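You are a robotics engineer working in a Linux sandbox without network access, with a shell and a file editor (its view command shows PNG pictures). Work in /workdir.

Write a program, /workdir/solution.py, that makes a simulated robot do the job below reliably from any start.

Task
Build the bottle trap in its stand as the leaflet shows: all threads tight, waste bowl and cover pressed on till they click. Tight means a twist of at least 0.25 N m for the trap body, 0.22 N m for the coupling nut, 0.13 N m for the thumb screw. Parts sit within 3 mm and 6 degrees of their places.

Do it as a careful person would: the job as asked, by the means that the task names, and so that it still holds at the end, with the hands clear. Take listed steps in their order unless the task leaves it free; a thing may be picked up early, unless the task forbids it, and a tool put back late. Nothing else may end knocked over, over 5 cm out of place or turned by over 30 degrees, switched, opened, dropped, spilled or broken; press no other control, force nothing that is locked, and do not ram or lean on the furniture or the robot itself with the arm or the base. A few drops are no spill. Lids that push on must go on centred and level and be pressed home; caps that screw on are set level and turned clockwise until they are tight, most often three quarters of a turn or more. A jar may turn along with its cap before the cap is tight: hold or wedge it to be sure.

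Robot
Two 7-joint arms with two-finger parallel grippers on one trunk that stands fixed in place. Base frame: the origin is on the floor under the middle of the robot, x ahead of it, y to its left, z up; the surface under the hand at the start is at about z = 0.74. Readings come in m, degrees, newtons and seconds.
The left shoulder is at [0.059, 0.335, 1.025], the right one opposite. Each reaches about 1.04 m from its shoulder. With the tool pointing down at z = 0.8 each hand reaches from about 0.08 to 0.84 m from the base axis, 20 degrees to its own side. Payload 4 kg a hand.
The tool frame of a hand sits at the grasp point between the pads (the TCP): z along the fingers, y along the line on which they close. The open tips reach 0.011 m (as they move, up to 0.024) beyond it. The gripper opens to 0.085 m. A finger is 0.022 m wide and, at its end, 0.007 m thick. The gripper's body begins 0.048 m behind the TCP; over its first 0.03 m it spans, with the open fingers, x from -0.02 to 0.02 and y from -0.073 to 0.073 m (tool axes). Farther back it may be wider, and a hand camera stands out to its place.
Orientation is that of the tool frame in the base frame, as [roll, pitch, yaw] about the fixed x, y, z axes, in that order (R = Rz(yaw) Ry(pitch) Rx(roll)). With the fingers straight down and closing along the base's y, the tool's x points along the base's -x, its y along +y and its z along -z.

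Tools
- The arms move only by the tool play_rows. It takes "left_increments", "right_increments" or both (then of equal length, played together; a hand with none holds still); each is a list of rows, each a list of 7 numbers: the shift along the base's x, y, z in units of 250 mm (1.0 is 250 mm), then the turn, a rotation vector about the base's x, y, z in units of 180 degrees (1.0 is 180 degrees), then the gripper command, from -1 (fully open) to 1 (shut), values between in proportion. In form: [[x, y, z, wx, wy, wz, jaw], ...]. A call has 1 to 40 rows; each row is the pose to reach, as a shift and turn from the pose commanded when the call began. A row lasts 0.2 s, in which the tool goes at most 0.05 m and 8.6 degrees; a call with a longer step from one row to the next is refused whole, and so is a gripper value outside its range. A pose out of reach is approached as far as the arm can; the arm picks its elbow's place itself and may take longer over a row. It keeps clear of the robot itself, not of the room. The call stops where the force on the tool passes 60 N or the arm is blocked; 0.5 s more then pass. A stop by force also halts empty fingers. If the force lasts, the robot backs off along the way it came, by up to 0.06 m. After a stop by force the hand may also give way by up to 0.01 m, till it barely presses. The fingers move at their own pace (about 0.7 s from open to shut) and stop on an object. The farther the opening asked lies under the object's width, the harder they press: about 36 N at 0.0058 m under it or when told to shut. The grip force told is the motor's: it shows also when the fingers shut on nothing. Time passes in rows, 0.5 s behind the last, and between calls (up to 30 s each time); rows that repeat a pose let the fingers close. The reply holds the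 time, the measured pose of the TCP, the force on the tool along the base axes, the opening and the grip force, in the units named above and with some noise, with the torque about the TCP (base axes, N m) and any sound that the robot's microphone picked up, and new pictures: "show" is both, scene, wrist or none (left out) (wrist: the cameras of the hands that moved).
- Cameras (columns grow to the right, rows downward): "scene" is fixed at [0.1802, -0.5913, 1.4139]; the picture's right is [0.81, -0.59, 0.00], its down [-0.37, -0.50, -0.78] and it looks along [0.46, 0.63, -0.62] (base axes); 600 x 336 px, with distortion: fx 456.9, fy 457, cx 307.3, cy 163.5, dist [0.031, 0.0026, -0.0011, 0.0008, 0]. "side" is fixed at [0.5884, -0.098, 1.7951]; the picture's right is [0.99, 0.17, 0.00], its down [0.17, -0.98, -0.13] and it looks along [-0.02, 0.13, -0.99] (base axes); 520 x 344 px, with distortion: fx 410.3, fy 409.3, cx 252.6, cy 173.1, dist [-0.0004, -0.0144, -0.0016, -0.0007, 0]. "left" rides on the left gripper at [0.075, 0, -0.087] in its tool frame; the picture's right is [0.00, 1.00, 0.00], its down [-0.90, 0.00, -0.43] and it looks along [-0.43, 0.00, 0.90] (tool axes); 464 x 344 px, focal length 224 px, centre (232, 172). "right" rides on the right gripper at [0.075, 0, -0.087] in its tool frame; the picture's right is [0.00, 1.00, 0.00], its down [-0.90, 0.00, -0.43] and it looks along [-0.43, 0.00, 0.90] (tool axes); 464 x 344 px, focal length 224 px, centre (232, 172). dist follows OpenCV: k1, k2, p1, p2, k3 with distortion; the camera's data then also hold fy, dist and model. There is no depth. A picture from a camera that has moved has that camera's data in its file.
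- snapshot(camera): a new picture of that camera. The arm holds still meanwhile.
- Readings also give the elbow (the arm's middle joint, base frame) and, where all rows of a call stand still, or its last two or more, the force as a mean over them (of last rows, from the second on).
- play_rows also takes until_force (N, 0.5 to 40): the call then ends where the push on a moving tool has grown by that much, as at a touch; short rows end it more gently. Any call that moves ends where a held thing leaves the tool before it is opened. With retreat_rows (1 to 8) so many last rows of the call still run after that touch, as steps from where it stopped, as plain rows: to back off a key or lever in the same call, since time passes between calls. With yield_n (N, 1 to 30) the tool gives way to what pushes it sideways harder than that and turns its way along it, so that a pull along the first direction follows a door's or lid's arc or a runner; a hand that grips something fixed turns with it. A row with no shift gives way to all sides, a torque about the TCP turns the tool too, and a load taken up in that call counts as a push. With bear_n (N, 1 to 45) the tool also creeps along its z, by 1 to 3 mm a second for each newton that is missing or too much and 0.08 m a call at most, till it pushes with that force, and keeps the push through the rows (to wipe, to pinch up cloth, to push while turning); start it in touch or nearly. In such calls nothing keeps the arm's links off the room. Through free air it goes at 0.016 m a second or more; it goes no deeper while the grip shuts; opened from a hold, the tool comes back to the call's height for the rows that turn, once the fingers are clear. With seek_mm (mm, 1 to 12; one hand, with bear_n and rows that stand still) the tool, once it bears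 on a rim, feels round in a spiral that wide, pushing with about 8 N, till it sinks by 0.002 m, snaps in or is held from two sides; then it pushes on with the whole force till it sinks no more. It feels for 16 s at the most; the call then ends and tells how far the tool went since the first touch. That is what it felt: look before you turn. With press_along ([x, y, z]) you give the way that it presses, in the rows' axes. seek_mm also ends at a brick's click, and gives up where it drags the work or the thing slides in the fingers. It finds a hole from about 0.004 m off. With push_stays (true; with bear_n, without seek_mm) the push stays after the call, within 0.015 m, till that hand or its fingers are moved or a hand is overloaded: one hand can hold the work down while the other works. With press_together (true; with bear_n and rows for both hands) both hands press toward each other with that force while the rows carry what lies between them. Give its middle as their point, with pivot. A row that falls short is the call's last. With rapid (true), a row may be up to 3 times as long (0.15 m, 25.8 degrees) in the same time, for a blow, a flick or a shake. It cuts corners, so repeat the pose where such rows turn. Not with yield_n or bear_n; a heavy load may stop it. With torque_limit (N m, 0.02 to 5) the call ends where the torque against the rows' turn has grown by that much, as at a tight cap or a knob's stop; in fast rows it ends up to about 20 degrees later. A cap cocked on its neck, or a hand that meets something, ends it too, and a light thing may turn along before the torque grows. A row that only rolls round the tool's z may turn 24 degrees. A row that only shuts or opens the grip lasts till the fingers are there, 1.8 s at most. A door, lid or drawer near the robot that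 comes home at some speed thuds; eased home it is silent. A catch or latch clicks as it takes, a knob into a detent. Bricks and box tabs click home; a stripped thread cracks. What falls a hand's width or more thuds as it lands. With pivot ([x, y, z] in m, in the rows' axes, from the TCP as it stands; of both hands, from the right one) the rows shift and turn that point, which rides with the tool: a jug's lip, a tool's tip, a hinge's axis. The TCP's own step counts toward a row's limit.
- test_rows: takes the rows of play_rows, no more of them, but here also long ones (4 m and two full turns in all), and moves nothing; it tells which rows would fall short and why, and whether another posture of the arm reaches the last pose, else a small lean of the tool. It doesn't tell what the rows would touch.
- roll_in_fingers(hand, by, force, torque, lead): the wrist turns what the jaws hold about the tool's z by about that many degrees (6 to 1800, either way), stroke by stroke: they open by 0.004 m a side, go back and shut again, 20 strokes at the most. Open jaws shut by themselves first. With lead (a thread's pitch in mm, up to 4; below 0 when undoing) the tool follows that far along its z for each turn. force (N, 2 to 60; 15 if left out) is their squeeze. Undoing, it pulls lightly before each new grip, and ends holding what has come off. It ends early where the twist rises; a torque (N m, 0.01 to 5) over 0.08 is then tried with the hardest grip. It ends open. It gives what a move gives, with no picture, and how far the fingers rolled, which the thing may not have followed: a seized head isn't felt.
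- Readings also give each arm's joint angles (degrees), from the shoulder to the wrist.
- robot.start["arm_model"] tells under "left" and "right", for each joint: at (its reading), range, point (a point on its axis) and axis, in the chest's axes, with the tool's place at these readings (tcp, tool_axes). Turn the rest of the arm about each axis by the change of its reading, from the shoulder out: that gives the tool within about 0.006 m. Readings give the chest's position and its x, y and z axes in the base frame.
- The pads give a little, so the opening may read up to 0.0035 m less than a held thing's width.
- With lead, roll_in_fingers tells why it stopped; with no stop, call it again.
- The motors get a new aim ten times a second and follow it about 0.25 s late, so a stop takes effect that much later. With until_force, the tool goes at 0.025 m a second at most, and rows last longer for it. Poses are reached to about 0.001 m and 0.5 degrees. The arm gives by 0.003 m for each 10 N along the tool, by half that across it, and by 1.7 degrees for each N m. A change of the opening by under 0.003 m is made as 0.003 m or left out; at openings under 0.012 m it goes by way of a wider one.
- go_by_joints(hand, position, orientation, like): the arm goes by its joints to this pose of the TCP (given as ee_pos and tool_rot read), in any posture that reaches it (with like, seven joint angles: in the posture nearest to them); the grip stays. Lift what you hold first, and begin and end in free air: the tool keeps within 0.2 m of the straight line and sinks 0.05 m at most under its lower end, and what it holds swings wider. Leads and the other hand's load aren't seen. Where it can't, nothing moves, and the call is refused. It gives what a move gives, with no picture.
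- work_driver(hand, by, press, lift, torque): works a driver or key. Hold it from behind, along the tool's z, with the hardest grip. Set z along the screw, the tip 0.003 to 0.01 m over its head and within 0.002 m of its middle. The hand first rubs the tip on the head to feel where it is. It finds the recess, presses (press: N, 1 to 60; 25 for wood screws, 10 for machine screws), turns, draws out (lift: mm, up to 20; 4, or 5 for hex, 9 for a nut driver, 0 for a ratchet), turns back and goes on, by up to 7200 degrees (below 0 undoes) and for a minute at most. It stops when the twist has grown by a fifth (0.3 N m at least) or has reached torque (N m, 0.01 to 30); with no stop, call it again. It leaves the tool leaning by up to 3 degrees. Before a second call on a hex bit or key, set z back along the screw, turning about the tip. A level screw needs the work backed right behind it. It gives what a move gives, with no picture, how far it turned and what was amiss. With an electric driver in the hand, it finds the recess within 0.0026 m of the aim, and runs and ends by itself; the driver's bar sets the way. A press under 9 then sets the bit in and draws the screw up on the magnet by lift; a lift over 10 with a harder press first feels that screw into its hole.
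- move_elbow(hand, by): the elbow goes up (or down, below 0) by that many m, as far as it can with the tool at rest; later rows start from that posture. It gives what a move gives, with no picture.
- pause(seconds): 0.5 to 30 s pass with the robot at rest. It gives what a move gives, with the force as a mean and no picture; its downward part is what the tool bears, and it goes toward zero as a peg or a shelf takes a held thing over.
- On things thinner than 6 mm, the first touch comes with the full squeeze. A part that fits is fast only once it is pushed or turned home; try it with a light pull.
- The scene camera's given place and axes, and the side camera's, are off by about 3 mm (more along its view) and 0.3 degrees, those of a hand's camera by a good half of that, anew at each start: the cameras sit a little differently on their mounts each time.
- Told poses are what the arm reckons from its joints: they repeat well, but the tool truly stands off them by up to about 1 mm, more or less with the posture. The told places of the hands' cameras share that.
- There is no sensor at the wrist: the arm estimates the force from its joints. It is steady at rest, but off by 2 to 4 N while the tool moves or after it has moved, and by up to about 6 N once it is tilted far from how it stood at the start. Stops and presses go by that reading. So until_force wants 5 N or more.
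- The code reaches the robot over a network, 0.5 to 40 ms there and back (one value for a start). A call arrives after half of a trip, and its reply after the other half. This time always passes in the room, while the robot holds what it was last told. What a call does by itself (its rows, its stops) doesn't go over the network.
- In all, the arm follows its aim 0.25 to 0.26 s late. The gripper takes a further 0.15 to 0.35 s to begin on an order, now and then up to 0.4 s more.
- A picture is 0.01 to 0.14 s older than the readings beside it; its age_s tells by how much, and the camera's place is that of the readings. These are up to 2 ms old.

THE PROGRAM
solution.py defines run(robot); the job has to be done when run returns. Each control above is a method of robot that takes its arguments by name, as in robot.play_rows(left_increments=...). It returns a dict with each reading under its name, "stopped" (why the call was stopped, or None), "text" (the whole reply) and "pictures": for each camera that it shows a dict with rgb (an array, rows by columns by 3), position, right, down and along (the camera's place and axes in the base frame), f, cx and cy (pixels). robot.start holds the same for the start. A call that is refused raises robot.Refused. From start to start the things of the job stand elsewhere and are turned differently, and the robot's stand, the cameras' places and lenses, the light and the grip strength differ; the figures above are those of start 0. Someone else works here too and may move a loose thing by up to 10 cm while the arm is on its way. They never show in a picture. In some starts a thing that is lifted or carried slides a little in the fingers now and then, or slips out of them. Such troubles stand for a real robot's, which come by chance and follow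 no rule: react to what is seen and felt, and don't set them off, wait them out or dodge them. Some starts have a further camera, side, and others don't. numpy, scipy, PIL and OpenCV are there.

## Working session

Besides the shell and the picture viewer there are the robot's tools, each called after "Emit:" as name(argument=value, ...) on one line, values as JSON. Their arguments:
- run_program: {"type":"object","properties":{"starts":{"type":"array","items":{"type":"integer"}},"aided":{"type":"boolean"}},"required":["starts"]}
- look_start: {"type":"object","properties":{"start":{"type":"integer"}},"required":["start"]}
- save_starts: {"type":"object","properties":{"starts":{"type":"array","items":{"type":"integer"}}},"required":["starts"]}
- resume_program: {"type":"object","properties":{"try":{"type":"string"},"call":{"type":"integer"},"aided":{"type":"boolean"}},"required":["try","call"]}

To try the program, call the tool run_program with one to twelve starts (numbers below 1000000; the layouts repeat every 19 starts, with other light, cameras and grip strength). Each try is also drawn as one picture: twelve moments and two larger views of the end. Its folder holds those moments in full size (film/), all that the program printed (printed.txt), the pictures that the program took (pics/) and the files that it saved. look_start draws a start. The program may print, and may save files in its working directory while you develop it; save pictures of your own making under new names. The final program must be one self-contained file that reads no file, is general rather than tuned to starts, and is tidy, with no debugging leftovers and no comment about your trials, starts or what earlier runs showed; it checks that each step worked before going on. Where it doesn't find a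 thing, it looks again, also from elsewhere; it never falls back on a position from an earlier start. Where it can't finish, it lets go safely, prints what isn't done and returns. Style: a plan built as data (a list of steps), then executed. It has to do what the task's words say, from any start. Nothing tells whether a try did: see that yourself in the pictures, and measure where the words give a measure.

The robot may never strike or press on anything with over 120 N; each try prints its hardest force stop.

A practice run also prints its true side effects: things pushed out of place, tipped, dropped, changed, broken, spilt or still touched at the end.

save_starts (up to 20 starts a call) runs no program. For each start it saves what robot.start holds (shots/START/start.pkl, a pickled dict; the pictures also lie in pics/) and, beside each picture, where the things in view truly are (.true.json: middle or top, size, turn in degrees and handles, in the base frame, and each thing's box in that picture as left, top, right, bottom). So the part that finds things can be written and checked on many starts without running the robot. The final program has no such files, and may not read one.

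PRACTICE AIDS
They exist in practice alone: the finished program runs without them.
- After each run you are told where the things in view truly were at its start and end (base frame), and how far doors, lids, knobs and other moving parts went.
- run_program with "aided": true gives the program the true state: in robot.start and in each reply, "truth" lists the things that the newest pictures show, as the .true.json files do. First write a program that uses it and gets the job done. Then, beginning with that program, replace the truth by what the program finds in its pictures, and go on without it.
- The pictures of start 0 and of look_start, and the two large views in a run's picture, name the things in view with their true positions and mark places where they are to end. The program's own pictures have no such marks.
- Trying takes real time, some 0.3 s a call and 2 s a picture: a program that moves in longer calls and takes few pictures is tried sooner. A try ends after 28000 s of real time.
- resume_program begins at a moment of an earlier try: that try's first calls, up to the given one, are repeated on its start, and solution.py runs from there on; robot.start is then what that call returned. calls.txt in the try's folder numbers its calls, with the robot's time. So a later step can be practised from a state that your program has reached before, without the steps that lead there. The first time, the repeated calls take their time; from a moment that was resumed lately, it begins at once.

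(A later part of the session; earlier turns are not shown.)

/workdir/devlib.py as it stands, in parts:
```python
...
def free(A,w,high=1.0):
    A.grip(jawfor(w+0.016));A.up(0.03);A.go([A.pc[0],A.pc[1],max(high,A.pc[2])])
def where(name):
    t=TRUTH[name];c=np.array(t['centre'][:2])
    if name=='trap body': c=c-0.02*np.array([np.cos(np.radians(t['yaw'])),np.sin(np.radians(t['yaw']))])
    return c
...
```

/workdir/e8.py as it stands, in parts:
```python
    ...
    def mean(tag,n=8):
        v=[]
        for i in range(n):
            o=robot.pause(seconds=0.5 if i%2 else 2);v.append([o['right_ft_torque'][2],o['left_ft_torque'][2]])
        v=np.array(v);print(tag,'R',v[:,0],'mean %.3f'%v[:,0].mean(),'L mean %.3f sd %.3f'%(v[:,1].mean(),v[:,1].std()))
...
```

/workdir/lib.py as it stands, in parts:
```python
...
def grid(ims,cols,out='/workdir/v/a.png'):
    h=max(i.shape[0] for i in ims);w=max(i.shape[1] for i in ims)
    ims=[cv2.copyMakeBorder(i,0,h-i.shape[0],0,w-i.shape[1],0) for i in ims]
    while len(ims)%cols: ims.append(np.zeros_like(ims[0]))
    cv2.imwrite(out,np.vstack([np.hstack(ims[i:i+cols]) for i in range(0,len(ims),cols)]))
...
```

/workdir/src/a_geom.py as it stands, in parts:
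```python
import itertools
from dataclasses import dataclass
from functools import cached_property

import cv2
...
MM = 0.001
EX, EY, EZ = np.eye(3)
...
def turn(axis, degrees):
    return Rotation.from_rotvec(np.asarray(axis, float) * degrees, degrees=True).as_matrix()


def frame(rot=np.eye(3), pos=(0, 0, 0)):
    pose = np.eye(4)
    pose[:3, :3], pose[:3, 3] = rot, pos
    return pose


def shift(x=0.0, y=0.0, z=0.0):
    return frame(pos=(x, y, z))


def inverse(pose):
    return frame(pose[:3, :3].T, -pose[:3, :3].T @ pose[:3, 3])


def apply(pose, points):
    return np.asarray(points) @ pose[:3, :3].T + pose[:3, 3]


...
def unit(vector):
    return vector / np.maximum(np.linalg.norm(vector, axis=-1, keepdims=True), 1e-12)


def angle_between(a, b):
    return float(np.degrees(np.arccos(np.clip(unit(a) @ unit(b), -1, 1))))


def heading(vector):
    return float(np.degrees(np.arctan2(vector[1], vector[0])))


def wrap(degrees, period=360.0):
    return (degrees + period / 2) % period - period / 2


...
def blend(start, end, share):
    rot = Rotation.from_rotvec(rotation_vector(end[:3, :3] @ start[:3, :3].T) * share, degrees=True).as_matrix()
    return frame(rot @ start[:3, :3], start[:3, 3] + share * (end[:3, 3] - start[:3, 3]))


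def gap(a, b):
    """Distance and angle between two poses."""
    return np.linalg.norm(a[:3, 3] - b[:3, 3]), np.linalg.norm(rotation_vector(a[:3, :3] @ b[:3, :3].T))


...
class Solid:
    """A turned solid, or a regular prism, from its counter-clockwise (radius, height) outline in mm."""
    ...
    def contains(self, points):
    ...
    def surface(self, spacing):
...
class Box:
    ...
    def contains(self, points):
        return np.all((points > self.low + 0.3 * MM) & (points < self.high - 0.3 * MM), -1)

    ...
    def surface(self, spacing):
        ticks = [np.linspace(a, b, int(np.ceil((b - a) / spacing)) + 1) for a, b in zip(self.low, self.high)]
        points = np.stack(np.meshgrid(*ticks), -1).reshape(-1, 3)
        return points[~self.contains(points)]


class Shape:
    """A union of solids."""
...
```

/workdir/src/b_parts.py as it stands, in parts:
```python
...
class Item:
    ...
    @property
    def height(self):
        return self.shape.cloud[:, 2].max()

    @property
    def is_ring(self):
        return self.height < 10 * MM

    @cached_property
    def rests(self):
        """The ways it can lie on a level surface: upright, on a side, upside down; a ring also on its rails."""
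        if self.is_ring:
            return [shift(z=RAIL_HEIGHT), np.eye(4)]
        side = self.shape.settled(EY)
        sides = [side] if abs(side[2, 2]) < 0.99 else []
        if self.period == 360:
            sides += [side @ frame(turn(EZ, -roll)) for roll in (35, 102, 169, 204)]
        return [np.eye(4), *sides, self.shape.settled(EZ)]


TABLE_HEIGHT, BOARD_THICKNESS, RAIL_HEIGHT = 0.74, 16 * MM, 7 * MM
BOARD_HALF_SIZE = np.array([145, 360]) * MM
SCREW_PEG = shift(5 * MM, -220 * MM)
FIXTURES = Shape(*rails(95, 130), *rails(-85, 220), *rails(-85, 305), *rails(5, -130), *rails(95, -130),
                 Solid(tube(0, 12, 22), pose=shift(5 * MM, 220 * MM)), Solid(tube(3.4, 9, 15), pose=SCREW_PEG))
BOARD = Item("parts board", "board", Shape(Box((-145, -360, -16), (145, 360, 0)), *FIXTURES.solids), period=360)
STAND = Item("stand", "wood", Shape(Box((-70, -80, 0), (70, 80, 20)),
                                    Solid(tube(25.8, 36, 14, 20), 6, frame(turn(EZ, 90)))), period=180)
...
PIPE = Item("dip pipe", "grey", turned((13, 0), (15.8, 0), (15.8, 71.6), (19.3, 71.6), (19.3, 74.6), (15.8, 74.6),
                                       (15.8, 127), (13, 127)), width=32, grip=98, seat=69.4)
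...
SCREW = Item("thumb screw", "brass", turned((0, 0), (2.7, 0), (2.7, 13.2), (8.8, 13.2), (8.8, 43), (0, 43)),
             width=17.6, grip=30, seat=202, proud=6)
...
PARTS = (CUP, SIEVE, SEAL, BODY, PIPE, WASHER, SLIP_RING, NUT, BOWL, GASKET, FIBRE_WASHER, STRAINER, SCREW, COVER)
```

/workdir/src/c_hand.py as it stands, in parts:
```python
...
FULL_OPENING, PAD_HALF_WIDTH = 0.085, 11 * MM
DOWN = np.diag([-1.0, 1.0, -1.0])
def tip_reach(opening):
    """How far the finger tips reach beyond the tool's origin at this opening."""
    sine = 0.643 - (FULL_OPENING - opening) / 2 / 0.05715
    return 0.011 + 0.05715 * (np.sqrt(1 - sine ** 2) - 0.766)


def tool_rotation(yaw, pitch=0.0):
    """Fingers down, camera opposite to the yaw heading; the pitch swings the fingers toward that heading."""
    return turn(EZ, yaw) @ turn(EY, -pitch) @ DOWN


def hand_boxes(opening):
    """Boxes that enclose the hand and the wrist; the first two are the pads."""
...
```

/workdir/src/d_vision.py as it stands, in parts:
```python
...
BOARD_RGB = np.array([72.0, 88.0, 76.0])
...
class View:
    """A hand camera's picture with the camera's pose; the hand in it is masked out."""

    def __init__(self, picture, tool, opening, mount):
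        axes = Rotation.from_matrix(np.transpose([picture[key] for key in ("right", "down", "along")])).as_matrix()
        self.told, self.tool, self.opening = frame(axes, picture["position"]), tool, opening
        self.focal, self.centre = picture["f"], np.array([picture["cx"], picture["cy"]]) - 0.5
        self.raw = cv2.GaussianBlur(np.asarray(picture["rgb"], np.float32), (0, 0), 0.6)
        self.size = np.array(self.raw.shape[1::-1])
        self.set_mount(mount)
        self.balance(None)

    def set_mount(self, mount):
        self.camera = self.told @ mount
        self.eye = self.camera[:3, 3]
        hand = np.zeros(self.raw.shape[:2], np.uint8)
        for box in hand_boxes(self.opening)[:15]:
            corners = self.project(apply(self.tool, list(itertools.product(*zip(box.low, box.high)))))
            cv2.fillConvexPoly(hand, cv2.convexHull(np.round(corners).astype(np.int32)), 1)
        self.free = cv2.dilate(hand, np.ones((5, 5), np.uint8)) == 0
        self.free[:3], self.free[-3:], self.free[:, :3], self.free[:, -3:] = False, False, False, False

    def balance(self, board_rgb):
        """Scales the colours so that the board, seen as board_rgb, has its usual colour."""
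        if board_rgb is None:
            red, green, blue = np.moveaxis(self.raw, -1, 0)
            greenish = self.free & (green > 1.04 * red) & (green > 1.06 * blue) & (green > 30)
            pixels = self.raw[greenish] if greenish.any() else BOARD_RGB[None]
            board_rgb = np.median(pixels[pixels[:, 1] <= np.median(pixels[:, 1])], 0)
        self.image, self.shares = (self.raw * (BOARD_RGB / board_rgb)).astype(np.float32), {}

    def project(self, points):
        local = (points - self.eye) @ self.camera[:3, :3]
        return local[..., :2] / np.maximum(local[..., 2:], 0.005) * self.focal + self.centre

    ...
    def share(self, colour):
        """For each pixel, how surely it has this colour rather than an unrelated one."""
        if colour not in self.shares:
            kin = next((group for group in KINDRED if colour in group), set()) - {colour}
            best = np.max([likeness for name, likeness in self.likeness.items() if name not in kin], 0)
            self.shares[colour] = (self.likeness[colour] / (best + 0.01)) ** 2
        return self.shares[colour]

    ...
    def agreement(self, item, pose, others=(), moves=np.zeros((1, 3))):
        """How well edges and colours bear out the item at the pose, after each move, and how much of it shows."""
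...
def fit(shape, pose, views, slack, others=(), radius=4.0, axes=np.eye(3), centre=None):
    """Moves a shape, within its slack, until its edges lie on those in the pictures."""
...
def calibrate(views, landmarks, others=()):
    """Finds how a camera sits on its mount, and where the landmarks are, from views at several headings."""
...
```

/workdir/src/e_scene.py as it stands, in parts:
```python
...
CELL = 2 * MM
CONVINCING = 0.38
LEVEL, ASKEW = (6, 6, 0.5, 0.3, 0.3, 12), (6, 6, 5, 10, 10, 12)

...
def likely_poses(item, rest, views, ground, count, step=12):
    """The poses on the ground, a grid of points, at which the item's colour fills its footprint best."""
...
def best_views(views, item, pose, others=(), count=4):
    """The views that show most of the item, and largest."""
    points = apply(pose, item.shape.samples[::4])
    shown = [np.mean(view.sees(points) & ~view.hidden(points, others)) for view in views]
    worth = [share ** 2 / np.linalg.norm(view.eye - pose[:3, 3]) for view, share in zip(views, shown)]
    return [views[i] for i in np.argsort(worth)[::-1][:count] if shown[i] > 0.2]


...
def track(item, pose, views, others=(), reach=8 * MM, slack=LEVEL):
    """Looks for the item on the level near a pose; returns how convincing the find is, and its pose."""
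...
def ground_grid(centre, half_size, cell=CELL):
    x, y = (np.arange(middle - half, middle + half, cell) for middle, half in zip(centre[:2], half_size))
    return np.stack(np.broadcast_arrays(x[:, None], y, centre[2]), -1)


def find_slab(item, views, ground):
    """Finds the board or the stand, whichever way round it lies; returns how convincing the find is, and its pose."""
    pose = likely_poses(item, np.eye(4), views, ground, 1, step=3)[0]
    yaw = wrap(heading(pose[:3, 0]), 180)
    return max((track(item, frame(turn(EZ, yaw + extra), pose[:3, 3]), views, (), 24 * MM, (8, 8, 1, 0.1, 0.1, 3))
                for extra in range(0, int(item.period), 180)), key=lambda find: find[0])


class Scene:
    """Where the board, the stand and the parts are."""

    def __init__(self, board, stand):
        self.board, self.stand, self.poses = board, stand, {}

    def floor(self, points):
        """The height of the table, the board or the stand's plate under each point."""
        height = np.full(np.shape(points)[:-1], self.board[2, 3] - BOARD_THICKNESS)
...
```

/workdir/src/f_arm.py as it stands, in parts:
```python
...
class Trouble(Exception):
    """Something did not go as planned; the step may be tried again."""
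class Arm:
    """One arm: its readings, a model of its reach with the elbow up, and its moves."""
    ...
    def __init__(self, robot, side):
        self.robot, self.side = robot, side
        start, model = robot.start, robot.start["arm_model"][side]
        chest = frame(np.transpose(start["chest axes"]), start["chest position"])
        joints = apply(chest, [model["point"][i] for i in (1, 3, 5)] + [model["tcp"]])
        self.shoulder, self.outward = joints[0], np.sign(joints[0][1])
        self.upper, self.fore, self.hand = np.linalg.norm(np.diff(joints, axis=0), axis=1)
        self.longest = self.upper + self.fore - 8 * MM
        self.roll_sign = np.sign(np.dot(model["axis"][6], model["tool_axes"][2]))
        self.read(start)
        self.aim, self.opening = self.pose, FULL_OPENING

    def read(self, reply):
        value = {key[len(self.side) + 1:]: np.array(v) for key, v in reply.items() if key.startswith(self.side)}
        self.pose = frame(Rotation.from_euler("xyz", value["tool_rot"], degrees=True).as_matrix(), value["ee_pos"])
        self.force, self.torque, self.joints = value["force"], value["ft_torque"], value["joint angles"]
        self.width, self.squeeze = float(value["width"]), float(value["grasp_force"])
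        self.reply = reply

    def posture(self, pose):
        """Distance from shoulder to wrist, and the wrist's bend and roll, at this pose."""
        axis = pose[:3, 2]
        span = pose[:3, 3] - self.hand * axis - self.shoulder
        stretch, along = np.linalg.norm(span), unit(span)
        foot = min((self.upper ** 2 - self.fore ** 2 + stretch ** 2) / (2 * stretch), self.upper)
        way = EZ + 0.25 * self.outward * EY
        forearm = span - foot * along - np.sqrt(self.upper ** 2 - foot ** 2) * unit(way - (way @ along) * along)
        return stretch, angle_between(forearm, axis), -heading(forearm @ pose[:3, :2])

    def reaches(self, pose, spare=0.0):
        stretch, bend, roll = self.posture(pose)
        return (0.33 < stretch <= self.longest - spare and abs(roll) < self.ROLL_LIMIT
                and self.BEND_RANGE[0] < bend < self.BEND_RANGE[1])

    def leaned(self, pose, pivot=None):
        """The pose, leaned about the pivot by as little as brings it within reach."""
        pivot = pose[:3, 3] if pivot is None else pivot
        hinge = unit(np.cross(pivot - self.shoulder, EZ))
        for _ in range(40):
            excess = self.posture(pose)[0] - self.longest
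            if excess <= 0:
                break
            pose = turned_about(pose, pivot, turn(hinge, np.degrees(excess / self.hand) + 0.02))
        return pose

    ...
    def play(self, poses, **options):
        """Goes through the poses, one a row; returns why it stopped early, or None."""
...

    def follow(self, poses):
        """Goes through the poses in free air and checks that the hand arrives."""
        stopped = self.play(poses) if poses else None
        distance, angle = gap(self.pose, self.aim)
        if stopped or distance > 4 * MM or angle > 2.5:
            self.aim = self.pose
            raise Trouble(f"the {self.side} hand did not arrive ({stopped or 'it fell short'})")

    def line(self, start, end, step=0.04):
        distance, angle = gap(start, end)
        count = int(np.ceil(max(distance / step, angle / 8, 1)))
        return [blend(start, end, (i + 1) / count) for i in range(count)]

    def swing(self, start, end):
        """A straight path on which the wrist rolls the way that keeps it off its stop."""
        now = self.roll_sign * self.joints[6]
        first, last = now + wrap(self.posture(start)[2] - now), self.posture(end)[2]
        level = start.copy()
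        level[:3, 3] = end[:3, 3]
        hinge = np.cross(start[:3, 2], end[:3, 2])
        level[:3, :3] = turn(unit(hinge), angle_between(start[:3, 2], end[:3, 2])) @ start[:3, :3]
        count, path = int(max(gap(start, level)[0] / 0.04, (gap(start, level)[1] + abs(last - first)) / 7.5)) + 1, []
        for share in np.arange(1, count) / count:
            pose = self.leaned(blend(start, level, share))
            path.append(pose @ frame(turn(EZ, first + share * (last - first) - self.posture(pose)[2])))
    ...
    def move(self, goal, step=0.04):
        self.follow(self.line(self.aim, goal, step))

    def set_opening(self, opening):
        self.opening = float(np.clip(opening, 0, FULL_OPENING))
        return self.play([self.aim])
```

```bash
cd /workdir && python3 - <<'E'
import re
s=open('src/a_geom.py').read()
s=s.replace("from dataclasses import dataclass\nfrom functools import cached_property\n","from dataclasses import dataclass, field, replace\nfrom functools import cached_property, lru_cache\n")
open('src/a_geom.py','w').write(s)

s=open('src/b_parts.py').read()
s=s.replace("for roll in (35, 102, 169, 204)]","for roll in (102, 204)]")
s=s.replace('''    @cached_property
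    def rests(self):''','''    @cached_property
    def gripped(self):
        """The item as it looks between the fingers, which close along its y."""
        if not self.squashed:
            return self
        outline, squash = self.shape.solids[0].outline / MM, np.diag([1, self.squashed / self.width, 1, 1])
        return replace(self, shape=Shape(Solid(outline, pose=squash)), width=self.squashed)

    @cached_property
    def rests(self):''')
open('src/b_parts.py','w').write(s)

s=open('src/c_hand.py').read()
s+='''

@lru_cache
def hand_cloud(opening):
    """Points on the hand, closer together on the fingers."""
    return np.concatenate([box.surface((5 if i < 10 else 12) * MM) for i, box in enumerate(hand_boxes(opening))])


def grasp_pose(item, spin, pitch, grip, deepest=np.inf):
    """The tool's pose in the item's frame, with the pads' lowest corner at the grip height and near the item's axis."""
    cosine, sine = np.cos(np.radians(pitch)), np.sin(np.radians(abs(pitch)))
    reach = tip_reach(item.width * MM)
    past_axis = min(max(PAD_HALF_WIDTH * (2 * cosine - max(0, 1 - abs(pitch) / 30)), 10 * MM), deepest)
    along = (past_axis - reach * sine - PAD_HALF_WIDTH * cosine) * np.sign(pitch)
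    tool = frame(tool_rotation(0, pitch), (along, 0, grip + reach * cosine + PAD_HALF_WIDTH * sine))
    return frame(turn(EZ, spin)) @ tool
'''
open('src/c_hand.py','w').write(s)

s=open('src/d_vision.py').read()
i=s.index('    def __init__(self, picture');j=s.index('    def set_mount')
s=s[:i]+'''    def __init__(self, picture, tool, opening, mount, tint=None):
        axes = Rotation.from_matrix(np.transpose([picture[key] for key in ("right", "down", "along")])).as_matrix()
        self.told, self.tool, self.opening = frame(axes, picture["position"]), tool, opening
        self.focal, self.centre = picture["f"], np.array([picture["cx"], picture["cy"]]) - 0.5
        self.raw = cv2.GaussianBlur(np.asarray(picture["rgb"], np.float32), (0, 0), 0.6)
        self.size = np.array(self.raw.shape[1::-1])
        self.set_mount(mount)
        self.tint = self.board_colour() if tint is None else tint
        self.image, self.shares = np.float32(self.raw * BOARD_RGB / self.tint), {}

'''+s[j:]
i=s.index('    def balance(self');j=s.index('    def project(self')
s=s[:i]+'''    def board_colour(self):
        """The darker green in the picture."""
        red, green, blue = np.moveaxis(self.raw, -1, 0)
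        greenish = self.free & (green > 1.04 * red) & (green > 1.06 * blue) & (green > 30)
        pixels = self.raw[greenish] if greenish.any() else BOARD_RGB[None]
        return np.median(pixels[pixels[:, 1] <= np.median(pixels[:, 1])], 0)

'''+s[j:]
open('src/d_vision.py','w').write(s)

s=open('src/e_scene.py').read()
i=s.index('class Scene')
s=s[:i]+'''def is_upright(item, pose):
    return (abs(pose[2, 2]) if item.is_ring else pose[2, 2]) > 0.9


def spun(item, pose, views, others):
    """The pose, turned about the item's own axis to where the views bear it out best."""
    views = best_views(views, item, pose, others)
    return max((pose @ frame(turn(EZ, spin)) for spin in np.arange(0, item.period, min(item.period / 12, 10))),
               key=lambda option: agreement(item, option, views, others)[0])


class Scene:
    """Where the board, the stand and the parts are, and which parts are built in."""

    def __init__(self, board, stand):
        self.board, self.stand = board, stand
        self.poses, self.scores, self.built = {}, {}, []
        self.grid = ground_grid(board[:3, 3], (0.45, 0.6))
        self.backdrop = np.zeros(self.grid.shape[:2])

    def floor(self, points):
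        """The height of the table, the board or the stand's plate under each point."""
        height = np.full(np.shape(points)[:-1], self.board[2, 3] - BOARD_THICKNESS)
        for item, pose in ((BOARD, self.board), (STAND, self.stand)):
            slab = item.shape.solids[0]
            over = np.all(np.abs(apply(inverse(pose), points)[..., :2]) < slab.high[:2], -1)
            height = np.where(over, pose[2, 3] + slab.high[2], height)
        return height

    def cells(self, points):
        index = np.round((points[..., :2] - self.grid[0, 0, :2]) / CELL).astype(int)
        return tuple(np.moveaxis(np.clip(index, 0, np.array(self.grid.shape[:2]) - 1), -1, 0))

    def others(self, *without):
        return [(item.shape, pose) for item, pose in self.poses.items() if item not in without]

    def top(self):
        """The height of the highest part."""
        return max([apply(pose, shape.cloud)[:, 2].max() for shape, pose in self.others()] + [self.board[2, 3] + 0.04])

    def clashes(self, item, pose):
        """Whether the item at this pose would share its room with another loose part."""
        inner = apply(pose, item.shape.samples)
        for other, place in self.poses.items():
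            local = apply(inverse(place), inner)
            inside = np.all((local > other.shape.cloud.min(0)) & (local < other.shape.cloud.max(0)), 1)
            if other is not item and inside.mean() > 0.3:
                return True
        return False

    def search(self, items, views, margin=0.12):
        """Searches the board, and the table within the margin of it, for the items; returns those not found."""
        corners = apply(self.board, [(x, y, 0) for x in (-1, 1) for y in (-1, 1)] * np.r_[BOARD_HALF_SIZE, 0])
        ground = ground_grid(self.board[:3, 3], np.ptp(corners, axis=0) / 2 + margin)
        ground[..., 2] = self.floor(ground)
        for item in items:
            self.poses.pop(item, None)
        finds = []
        for item in items:
            rivals = sum(other.colour == item.colour for other in PARTS)
            for rest in item.rests:
                slack = LEVEL if abs(rest[2, 2]) > 0.99 else ASKEW
                for pose in likely_poses(item, rest, views, ground, rivals + 2):
                    if not self.clashes(item, pose):
                        score, pose = track(item, pose, views, self.others(), slack=slack)
                        finds.append((score - UPSIDE_DOWN_DOUBT * (rest[2, 2] < -0.99), pose, item, slack))
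        self.finds = finds
        for score, pose, item, slack in sorted(finds, key=lambda find: -find[0]):
            least = max(CONVINCING, 0.7 * self.scores.get(item, 0))
            if score > least and item not in self.poses and not self.clashes(item, pose):
                if item.period:
                    score, pose = track(item, spun(item, pose, views, self.others()), views, self.others(), slack=slack)
                self.poses[item] = pose
                self.scores.setdefault(item, score)
        return [item for item in items if item not in self.poses]

    def map_backdrop(self, views):
        """Takes whatever hides the table behind the board for a slope like that of the propped leaflet."""
        table = self.grid - EZ * BOARD_THICKNESS
        bare = np.zeros(table.shape[:2], np.float32)
        for view in views:
            at = view.pixels(view.project(table))
            bare = np.maximum(bare, (view.share("table") + view.share("board"))[at] * view.free[at])
        for shape, pose in self.others():
            bare[self.cells(apply(pose, shape.cloud))] = 1
        hidden = cv2.morphologyEx(np.uint8(bare < 0.5), cv2.MORPH_OPEN, np.ones((12, 12), np.uint8))
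        behind = apply(inverse(self.board), table)[..., 0] * np.sign(self.board[0, 0]) - BOARD_HALF_SIZE[0]
        self.backdrop = hidden * (behind > 0) * (table[..., 2] + np.minimum(0.01 + 1.6 * behind, 0.26))


class Relief:
    """The heights of all that stands on the table, widened by a few margins."""

    MARGINS = (12 * MM, 8 * MM, 4 * MM)

    def __init__(self, scene, without=()):
        self.cells = scene.cells
        heights = np.float32(np.maximum(scene.floor(scene.grid), scene.backdrop))
        for shape, pose in [(FIXTURES, scene.board), (STAND.shape, scene.stand)] + scene.others(*without):
            points = apply(pose, shape.cloud)
            np.maximum.at(heights, self.cells(points), points[:, 2])
        discs = [cv2.getStructuringElement(cv2.MORPH_ELLIPSE, (2 * round(m / CELL) + 1,) * 2) for m in self.MARGINS]
        self.heights = [cv2.dilate(heights, disc) for disc in discs]

    def room(self, points):
        """The widest margin with which the points can be lowered to where they are, or 0."""
        at, height = self.cells(points), points[:, 2]
        for margin, heights in zip(self.MARGINS, self.heights):
            if np.all(height - np.minimum(height - height.min(), margin) / 2 > heights[at] + 0.1 * MM):
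                return margin
        return 0.0

    def lack(self, points):
        """How far the points have to rise to be well clear."""
        return np.max(self.heights[0][self.cells(points)] - points[:, 2]) + self.MARGINS[0]
'''
s=s.replace("CONVINCING = 0.38\n","CONVINCING, UPSIDE_DOWN_DOUBT = 0.36, 0.13\n")
open('src/e_scene.py','w').write(s)

s=open('src/f_arm.py').read()
s=s.replace('''        self.read(start)
        self.aim, self.opening = self.pose, FULL_OPENING
''','''        self.height_error, self.mount, self.tint = 0.0, np.eye(4), None
        self.held, self.in_hand, self.heard = None, None, ""
        self.read(start)
        self.aim, self.opening = self.pose, FULL_OPENING
''')
s=s.replace('''        self.force, self.torque, self.joints = value["force"], value["ft_torque"], value["joint angles"]
        self.width, self.squeeze = float(value["width"]), float(value["grasp_force"])
        self.reply = reply
''','''        self.pose[2, 3] -= self.height_error
        self.force, self.torque, self.joints = value["force"], value["ft_torque"], value["joint angles"]
        self.width, self.squeeze, self.elbow = float(value["width"]), float(value["grasp_force"]), value["elbow"]
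        self.heard += " ".join(line for line in reply.get("text", "").splitlines() if line.startswith("heard"))
        self.reply = reply

    def rest(self):
        self.read(self.robot.pause(seconds=0.5))

    def look(self):
        self.rest()
        picture = self.robot.snapshot(camera=self.side)["pictures"][self.side]
        picture = {**picture, "position": np.array(picture["position"]) - self.height_error * EZ}
        return View(picture, self.pose, self.width, self.mount, self.tint)

    def cloud(self):
        """Points on the hand and on what it holds, in the tool's frame."""
        held = [apply(self.in_hand, self.held.shape.cloud[::3])] if self.held else []
        return np.concatenate([hand_cloud(self.held.width * MM if self.held else self.opening), *held])
''')
s=s.replace("        way = EZ + 0.25 * self.outward * EY\n","").replace("unit(way - (way @ along) * along)","unit(EZ - along[2] * along)")
i=s.index('    def reaches(');j=s.index('    def leaned(')
s=s[:i]+'''    def effort(self, pose):
        """How awkward the pose is for this arm; infinite if it is out of reach."""
        stretch, bend, roll = self.posture(pose)
        if not (0.36 < stretch <= self.longest and abs(roll) < self.ROLL_LIMIT
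                and self.BEND_RANGE[0] < bend < self.BEND_RANGE[1]):
            return np.inf
        return (roll / 120) ** 4 + 3 * stretch + 12 * max(0.0, stretch - self.longest + 0.05)

    def rolled(self, pose, roll):
        """The pose, brought within reach and with the wrist rolled this far from its middle."""
        pose = self.leaned(pose)
        return pose @ frame(turn(EZ, roll - self.posture(pose)[2]))

'''+s[j:]
i=s.index('    def follow(');j=s.index('    def line(')
s=s[:i]+'''    def follow(self, poses):
        """Goes through the poses in free air and checks that the hand arrives with what it holds."""
        while poses:
            batch, poses = poses[:15], poses[15:]
            stopped = self.play(batch)
            if stopped and "left the tool" in stopped and not self.held:
                nearest = np.argmin([np.dot(gap(self.pose, pose), (200, 1)) for pose in batch])
                poses = self.line(self.aim, batch[nearest]) + batch[nearest + 1:] + poses
                continue
            distance, angle = gap(self.pose, self.aim)
            if distance > 1.5 * MM or angle > 1:
                self.aim = self.pose
            if stopped or distance > 6 * MM or angle > 3:
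                raise Trouble(f"the {self.side} hand did not arrive ({stopped or 'it fell short'})")
            if len(batch) > 4:
                self.raise_elbow()

    def raise_elbow(self):
        """Rolling the wrist swings the elbow aside; this brings it back up."""
        along = unit(self.pose[:3, 3] - self.hand * self.pose[:3, 2] - self.shoulder)
        if angle_between(np.cross(along, self.elbow - self.shoulder), np.cross(along, EZ)) > 18:
            self.read(self.robot.move_elbow(hand=self.side, by=0.25))

'''+s[j:]
s=s.replace('''    def set_opening(''','''    def settle(self, goal):
        """Goes to a pose near by and corrects what is left by the readings."""
        self.move(goal)
        for _ in range(3):
            distance, angle = gap(self.pose, goal)
            if distance < 0.25 * MM and angle < 0.25:
                break
            self.aim = self.pose
            self.play([goal])

    def feel(self, goal, force=7.0, step=2.5 * MM):
        """Goes slowly toward the goal; returns whether it met something on the way."""
        stopped = self.play(self.line(self.aim, goal, step), until_force=force)
        if stopped and "left the tool" in stopped:
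            if self.held:
                raise Trouble(f"the {self.held.name} has left the fingers")
            return self.feel(goal, force, step)
        return bool(stopped)

    def rise(self, height, step=0.04):
        self.move(self.leaned(shift(z=height) @ self.aim), step)

    def set_opening(''')
open('src/f_arm.py','w').write(s)
E
cat > src/g_job.py <<'E'
# ---------------------------------------------------------------- handling

JAW_ROOM = 10 * MM
FITTING_PITCHES = (0, 3, -3, 6, -6, 9, -9, 13, -13, 18, -18, 25, -25)
RAISING_PITCHES = (45, -45, 60, -60, 75, -75, 90, -90)
SPINS = np.arange(0, 360, 15)


class NoGrip(Trouble):
    """Neither hand can take the part to where it is wanted."""


class Handler:
    """Both arms and what they know: looking, travelling, picking up and putting down."""

    def __init__(self, robot):
        self.hands = [Arm(robot, side) for side in ("left", "right")]
        self.scene, self.last_seen, self.used_grips = None, {}, []

    # -- getting about

    def above(self, hand, pose, relief, ceiling):
        """The pose, moved up or down so that the hand and its load just pass over everything."""
        for _ in range(2):
            points = apply(pose, hand.cloud())
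            pose = hand.leaned(shift(z=max(ceiling - points[:, 2].min(), relief.lack(points))) @ pose)
        return pose

    def travel(self, hand, goal, down=True):
        """Goes up, across to above the goal and, unless told not to, straight to it."""
        relief, ceiling = Relief(self.scene, [hand.held]), self.scene.top() + 20 * MM
        start, end = (self.above(hand, pose, relief, ceiling) for pose in (hand.aim, goal))
        start = start if start[2, 3] > hand.aim[2, 3] else hand.aim
        end = end if end[2, 3] > goal[2, 3] or not down else hand.leaned(goal)
        path = [max(pose, self.above(hand, pose, relief, ceiling), key=lambda option: option[2, 3])
                for pose in hand.swing(start, end)]
        path = [hand.aim, start, *path] + [hand.leaned(goal)] * down
        hand.follow([pose for a, b in zip(path, path[1:]) if max(gap(a, b)) > 1e-4 for pose in hand.line(a, b, 0.048)])

    def park(self, hand):
        spot = np.array([0.37, 0.45 * hand.outward, 1.1])
        if np.linalg.norm(hand.aim[:3, 3] - spot) > 0.02:
            self.travel(hand, hand.rolled(frame(DOWN, spot), np.clip(hand.posture(hand.aim)[2], -100, 100)))

    def other(self, hand):
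        return self.hands[hand is self.hands[0]]

    # -- looking

    def look_round(self, hand, point):
        """Takes pictures to four sides from high above a point."""
        self.park(self.other(hand))
        pose = frame(DOWN, (point[0], point[1], max(self.scene.board[2, 3] + 0.21, self.scene.top() + 0.04)))
        views = []
        for roll in np.array([135, 45, -45, -135]) * np.copysign(1, hand.posture(hand.aim)[2]):
            self.travel(hand, hand.rolled(pose, roll))
            views.append(hand.look())
        return views

    def find_board(self):
        """Finds the board and the stand from high up; returns each hand's pictures."""
        views = {hand: [] for hand in self.hands}
        level = TABLE_HEIGHT + BOARD_THICKNESS
        for x, y, yaw in ((0.54, 0.2, 0), (0.46, 0.28, 25), (0.6, 0.2, 180)):
            for hand in self.hands:
                goal = frame(tool_rotation(yaw * hand.outward), (x, y * hand.outward, level + 0.36))
                hand.follow(hand.swing(hand.aim, hand.leaned(goal)))
                views[hand].append(hand.look())
            seen = sum(views.values(), [])
            board_score, board = find_slab(BOARD, seen, ground_grid((0.6, 0, level), (0.4, 0.6), 5 * MM))
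            stand_score, stand = find_slab(STAND, seen, ground_grid(board[:3, 3], (0.25, 0.4), 4 * MM))
            if board_score > 0.3 and stand_score > 0.5:
                board[2, 3] = stand[2, 3] = level
                self.scene = Scene(board, stand)
                self.scene.poses[PIPE] = stand
                return views
        raise Trouble("the board and the stand are not to be seen")

    def survey(self):
        """Finds everything, and on the way how each camera sits and how high each hand truly is."""
        views, found = self.find_board(), []
        scene = self.scene
        for hand in self.hands:
            views[hand] += self.look_round(hand, scene.board[:3, 3] + 0.19 * hand.outward * EY)
            hand.mount, poses = calibrate(views[hand], [(BOARD.shape, scene.board), (STAND.shape, scene.stand)])
            hand.tint = np.median([view.tint for view in views[hand]], 0)
            found.append(poses)
        board, stand = (blend(*pair, 0.5) for pair in zip(*found))
        self.scene, seen = Scene(board, stand), sum(views.values(), [])
        missing = self.scene.search(PARTS, seen)
        self.scene.map_backdrop(seen)
        if missing:
            self.search(missing)
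        for hand in self.hands[::-1]:
            self.feel_board(hand, views[hand][-1])

    def feel_board(self, hand, view):
        """Touches a bare spot of the board, which tells the height of the finger tips."""
        hand.opening = 0.03
        relief, level = Relief(self.scene), self.scene.board[2, 3] + tip_reach(hand.opening)
        spots = self.spots(self.scene.board[:3, 3] + 0.15 * hand.outward * EY)
        poses = (frame(tool_rotation(yaw), (*spot[:2], level + MM)) for spot in spots for yaw in (90, -90, 0, 180))
        pose = next((pose for pose in poses
                     if hand.effort(pose) < 3 and relief.room(apply(pose, hand.cloud())) > 10 * MM), None)
        if pose is None:
            raise Trouble("there is no bare spot on the board")
        self.park(self.other(hand))
        self.travel(hand, shift(z=0.02) @ pose)
        if not hand.feel(shift(z=-0.015) @ pose, 6, 1.5 * MM) or abs(hand.pose[2, 3] - level) > 8 * MM:
            raise Trouble("the board is not where it was seen")
        error = hand.pose[2, 3] - level
        hand.height_error, hand.aim = hand.height_error + error, shift(z=-error) @ hand.aim
        hand.mount = inverse(view.told) @ shift(z=error) @ view.told @ hand.mount
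        hand.rise(0.03)

    def search(self, items):
        """Looks for parts: round where they were last, then over the whole board and beside it."""
        middle = self.scene.board[:3, 3]
        self.last_seen.update({item: self.scene.poses[item][:3, 3] for item in items if item in self.scene.poses})
        points = [self.last_seen[item] for item in items if item in self.last_seen][:1]
        points += [middle + (x, y * side, 0) for x, y in ((0, 0.19), (0.06, 0.33)) for side in (1, -1)]
        views = []
        for point in points:
            views += self.look_round(min(self.hands, key=lambda hand: np.linalg.norm(hand.shoulder - point)), point)
            items = self.scene.search(items, views, margin=0.2)
            if not items:
                return
        raise Trouble("not to be seen: " + ", ".join(item.name for item in items))

    def confirm(self, view, item, neighbours=True):
        """Checks in a new picture that the part, and those round it, are still where they were."""
        scene, lost = self.scene, []
        for part, pose in scene.poses.items():
            near = neighbours and part not in scene.built and np.linalg.norm((pose - scene.poses[item])[:3, 3]) < 0.2
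            others = scene.others(part)
            if part is item or near and view.agreement(part, pose, others)[1][0] > 0.8:
                score, found = track(part, pose, [view], others, 6 * MM, (6, 6, 0.5, 0.3, 0.3, 3))
                if score < 0.62 * scene.scores[part]:
                    lost.append(part)
                elif part is item:
                    scene.poses[item] = found
        if lost:
            self.search(lost)
            raise Trouble("moved: " + ", ".join(part.name for part in lost))

    # -- choosing a grip

    def spots(self, near):
        """Points all over the board, the nearest first."""
        spots = apply(self.scene.board, ground_grid((0, 0, 0), BOARD_HALF_SIZE - 0.035, 0.02).reshape(-1, 3))
        return sorted(spots, key=lambda spot: np.linalg.norm(spot - near))

    def grasps(self, item, pitches):
        """Ways to hold the part as it lies, with the fingers closing on the level: costs and tool poses in its frame."""
        pose, grip = self.scene.poses[item], item.grip * MM
        if is_upright(item, pose):
            return [(0.15 * abs(pitch), grasp_pose(item, spin, pitch, grip)) for pitch in pitches for spin in SPINS]
        down = heading(-pose[2, :3])
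        deepest = pose[2, 3] - apply(pose, item.shape.cloud)[:, 2].min() - 2 * MM
        return [(0.03 * abs(pitch) + cost, grasp_pose(item, down + 180 * (pitch < 0), pitch, height, deepest))
                for pitch in pitches for cost, height in ((0, grip - 10 * MM), (0.5, grip))]

    def choose(self, item, goals, pitches=FITTING_PITCHES, lift=0.0, grasps=None):
        """The handiest hand, grasp and goal for taking the part to a goal and up to the lift above it."""
        pose, cloud = self.scene.poses[item], hand_cloud(item.width * MM + JAW_ROOM)
        at_part, at_goal = Relief(self.scene, [item]), Relief(self.scene, [item] + self.scene.built * (lift > 0))

        def crowding(relief, tool):
            room = relief.room(apply(tool, cloud))
            return 0.25 * (relief.MARGINS[0] - room) / MM if room else np.inf

        def repeats(hand, grasp):
            return sum(part is item and user is hand and gap(used, grasp)[1] < 20 for part, user, used in self.used_grips)

        options = [(cost + hand.effort(pose @ grasp) + repeats(hand, grasp), hand, grasp)
                   for cost, grasp in grasps or self.grasps(item, pitches) for hand in self.hands]
        best, least = None, np.inf
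        for cost, hand, grasp in sorted(options, key=lambda option: option[0]):
            if cost >= least:
                break
            cost += crowding(at_part, pose @ grasp)
            if cost >= least or item.shape.contains(apply(grasp, hand_cloud(item.width * MM + JAW_ROOM / 2))).any():
                continue
            efforts = [max(hand.effort(goal @ grasp), hand.effort(shift(z=lift) @ goal @ grasp)) for goal in goals]
            for index in np.argsort(efforts)[:40]:
                total = cost + efforts[index]
                total += crowding(at_goal, goals[index] @ grasp) if total < least else 0
                if total < least:
                    best, least = (hand, grasp, goals[index]), total
        if best is None:
            raise NoGrip(f"no hand can get at the {item.name}")
        self.used_grips.append((item, *best[:2]))
        return best

    # -- picking up and putting down

    def pick(self, item, hand, grasp):
        """Goes to the part, looks again, grips it and lifts it."""
        scene = self.scene
        self.park(self.other(hand))
        hand.opening = item.width * MM + JAW_ROOM
        self.travel(hand, scene.poses[item] @ grasp, down=False)
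        self.confirm(hand.look(), item)
        tool = scene.poses[item] @ grasp
        hover = apply(scene.poses[item], item.shape.cloud)[:, 2].max() + 20 * MM - apply(tool, hand.cloud())[:, 2].min()
        hand.move(hand.leaned(shift(z=hover) @ tool))
        self.confirm(hand.look(), item, neighbours=False)
        tool = shift(z=MM * bool(item.squashed)) @ scene.poses[item] @ grasp
        hand.settle(hand.leaned(shift(z=hover - 15 * MM) @ tool))
        if hand.feel(tool, step=4 * MM) and hand.pose[2, 3] > tool[2, 3] + MM:
            raise Trouble(f"the fingers met something beside the {item.name}")
        hand.settle(tool)
        hand.set_opening(item.width * MM - 5 * MM if item.squashed else 0)
        in_hand = inverse(hand.pose) @ scene.poses[item]
        in_hand[1, 3] -= apply(in_hand, EZ * item.grip * MM)[1]
        if not item.period:
            in_hand = in_hand @ frame(turn(EZ, wrap(heading(in_hand[1, :3]) - 90, 180)))
        if item.squashed:
            hand.rise(8 * MM)
            hand.set_opening(0)
            in_hand = shift(z=tip_reach(hand.width) - tip_reach(item.width * MM - 5 * MM)) @ in_hand
        if abs(hand.width / MM - item.gripped.width) > 4.5:
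            raise Trouble(f"the fingers missed the {item.name}")
        hand.held, hand.in_hand = item, in_hand
        self.last_seen[item] = scene.poses.pop(item)[:3, 3]
        hand.rise(0.03, 0.01)
        return hand

    def check_held(self, hand, view):
        """Measures how the part sits in the fingers."""
        item = hand.held.gripped
        if hand.width < item.width * MM - 6 * MM:
            raise Trouble(f"the {item.name} has left the fingers")
        pose, axes = view.tool @ hand.in_hand, view.tool[:3, :3]
        firm, slid = (fit(item.shape, pose, [view], slack, radius=radius, axes=axes, centre=view.tool[:3, 3])
                      for slack, radius in (((2, 1, 0.3, 0.3, 0.4, 2), 4), ((4, 1, 5, 1, 6, 3), 8)))
        scores = [agreement(item, option, [view])[0] for option in (firm, slid)]
        hand.in_hand = inverse(view.tool) @ (slid if scores[1] > scores[0] + 0.04 else firm)

    def let_go(self, hand, pose=None):
        """Opens the fingers and lifts them over the part, which stays at the pose."""
        item = hand.held
        self.scene.poses[item] = hand.pose @ hand.in_hand if pose is None else pose
        hand.held = None
        if hand.force[2] > 4:
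            hand.play([shift(z=0.3 * MM) @ hand.pose])
        hand.set_opening(FULL_OPENING if item.squashed else item.width * MM + JAW_ROOM)
        hand.rise(apply(self.scene.poses[item], item.shape.cloud)[:, 2].max() + 25 * MM
                  - apply(hand.aim, hand.cloud())[:, 2].min(), 0.02)

    def put_down(self, hand, goal):
        """Sets the held part down at the goal."""
        self.travel(hand, goal @ inverse(hand.in_hand), down=False)
        self.check_held(hand, hand.look())
        tool = goal @ inverse(hand.in_hand)
        hand.move(hand.leaned(shift(z=12 * MM) @ tool))
        hand.feel(shift(z=-4 * MM) @ tool, 6, 1.5 * MM)
        self.let_go(hand, goal)

    def free_places(self, item, rests, near, count=12):
        """Poses on the board near a point at which the part has room."""
        relief, places = Relief(self.scene, [item]), []
        for spot in self.spots(near):
            poses = [frame(pos=spot - EZ * apply(rest, item.shape.cloud)[:, 2].min()) @ rest for rest in rests]
            poses = [pose for pose in poses if relief.room(apply(pose, item.shape.samples) + 2 * MM * EZ) > 10 * MM]
            if poses and all(np.linalg.norm(spot - place[0][:3, 3]) > 0.035 for place in places):
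                places.append(poses)
            if len(places) == count:
                break
        return sum(places, [])

    def stand_up(self, item):
        """Sets a part that lies on its side upright."""
        pose = self.scene.poses[item]
        uprights = [frame(turn(EZ, spin)) for spin in SPINS]
        if item is SCREW:
            peg = self.scene.board @ SCREW_PEG @ shift(z=2 * MM)
            hand, grasp, goal = self.choose(item, [peg @ upright for upright in uprights], RAISING_PITCHES)
            self.pick(item, hand, grasp)
            self.thread_in(hand, goal, self.scene.board[2, 3] + 15 * MM, lambda view, others: self.find_peg(view, others))
            return self.let_go(hand)
        hand, grasp, goal = self.choose(item, self.free_places(item, uprights, pose[:3, 3]), RAISING_PITCHES)
        self.pick(item, hand, grasp)
        self.put_down(hand, goal)

    def find_peg(self, view, others):
        peg = fit(Shape(FIXTURES.solids[-1]), self.scene.board, [view], (3, 3, 0.2, 0.01, 0.01, 0.01), others)
        return (peg @ SCREW_PEG)[:3, 3]

    def thread_in(self, hand, goal, rim, find_axis):
        """Lowers the held part through a rim at this height down to the goal, on the axis that the camera finds."""
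        item = hand.held
        for nudge in (0, 1, -1, 2, -2):
            goal = self.line_up(hand, goal, rim, find_axis)
            tool = goal @ inverse(hand.in_hand)
            tool = shift(*(nudge * 0.8 * MM * unit(tool[:3, 0] * (1, 1, 0)))) @ tool
            hand.settle(shift(z=rim + 2.5 * MM - goal[2, 3]) @ tool)
            hand.feel(shift(z=-4 * MM) @ tool, step=2 * MM)
            foot = (hand.pose @ hand.in_hand)[2, 3]
            if foot < goal[2, 3] + min(2.5 * MM, (rim - goal[2, 3]) / 2):
                return goal
            hand.rise(rim + 6 * MM - foot, 0.01)
        raise Trouble(f"the {item.name} does not go in")

    def line_up(self, hand, goal, rim, find_axis):
        """Looks at the held part and at the rim from beside it, then brings the part over the rim."""
        hover = shift(z=rim + 8 * MM - goal[2, 3]) @ goal @ inverse(hand.in_hand)
        aside = shift(*(-55 * MM * unit(hover[:3, 0] * (1, 1, 0)))) @ hover
        lack = Relief(self.scene, self.scene.built).lack(apply(aside, hand.cloud()))
        aside = hand.leaned(shift(z=max(lack, 4 * MM)) @ aside)
        if gap(hand.aim, hover)[0] < 0.02:
            hand.move(aside)
        else:
            self.travel(hand, aside)
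        view = hand.look()
        self.check_held(hand, view)
        axis = find_axis(view, [(hand.held.gripped.shape, view.tool @ hand.in_hand)])
        goal = frame(goal[:3, :3], (*axis[:2], goal[2, 3]))
        hover = shift(z=rim + 8 * MM - goal[2, 3]) @ goal @ inverse(hand.in_hand)
        hand.follow([pose for a, b in ((hand.aim, hand.leaned(shift(z=max(lack, 0)) @ hover)),
                                       (hand.leaned(shift(z=max(lack, 0)) @ hover), hover)) for pose in hand.line(a, b)])
        return goal
E
python3 -c "import lib"
```

```text
(no output)
```

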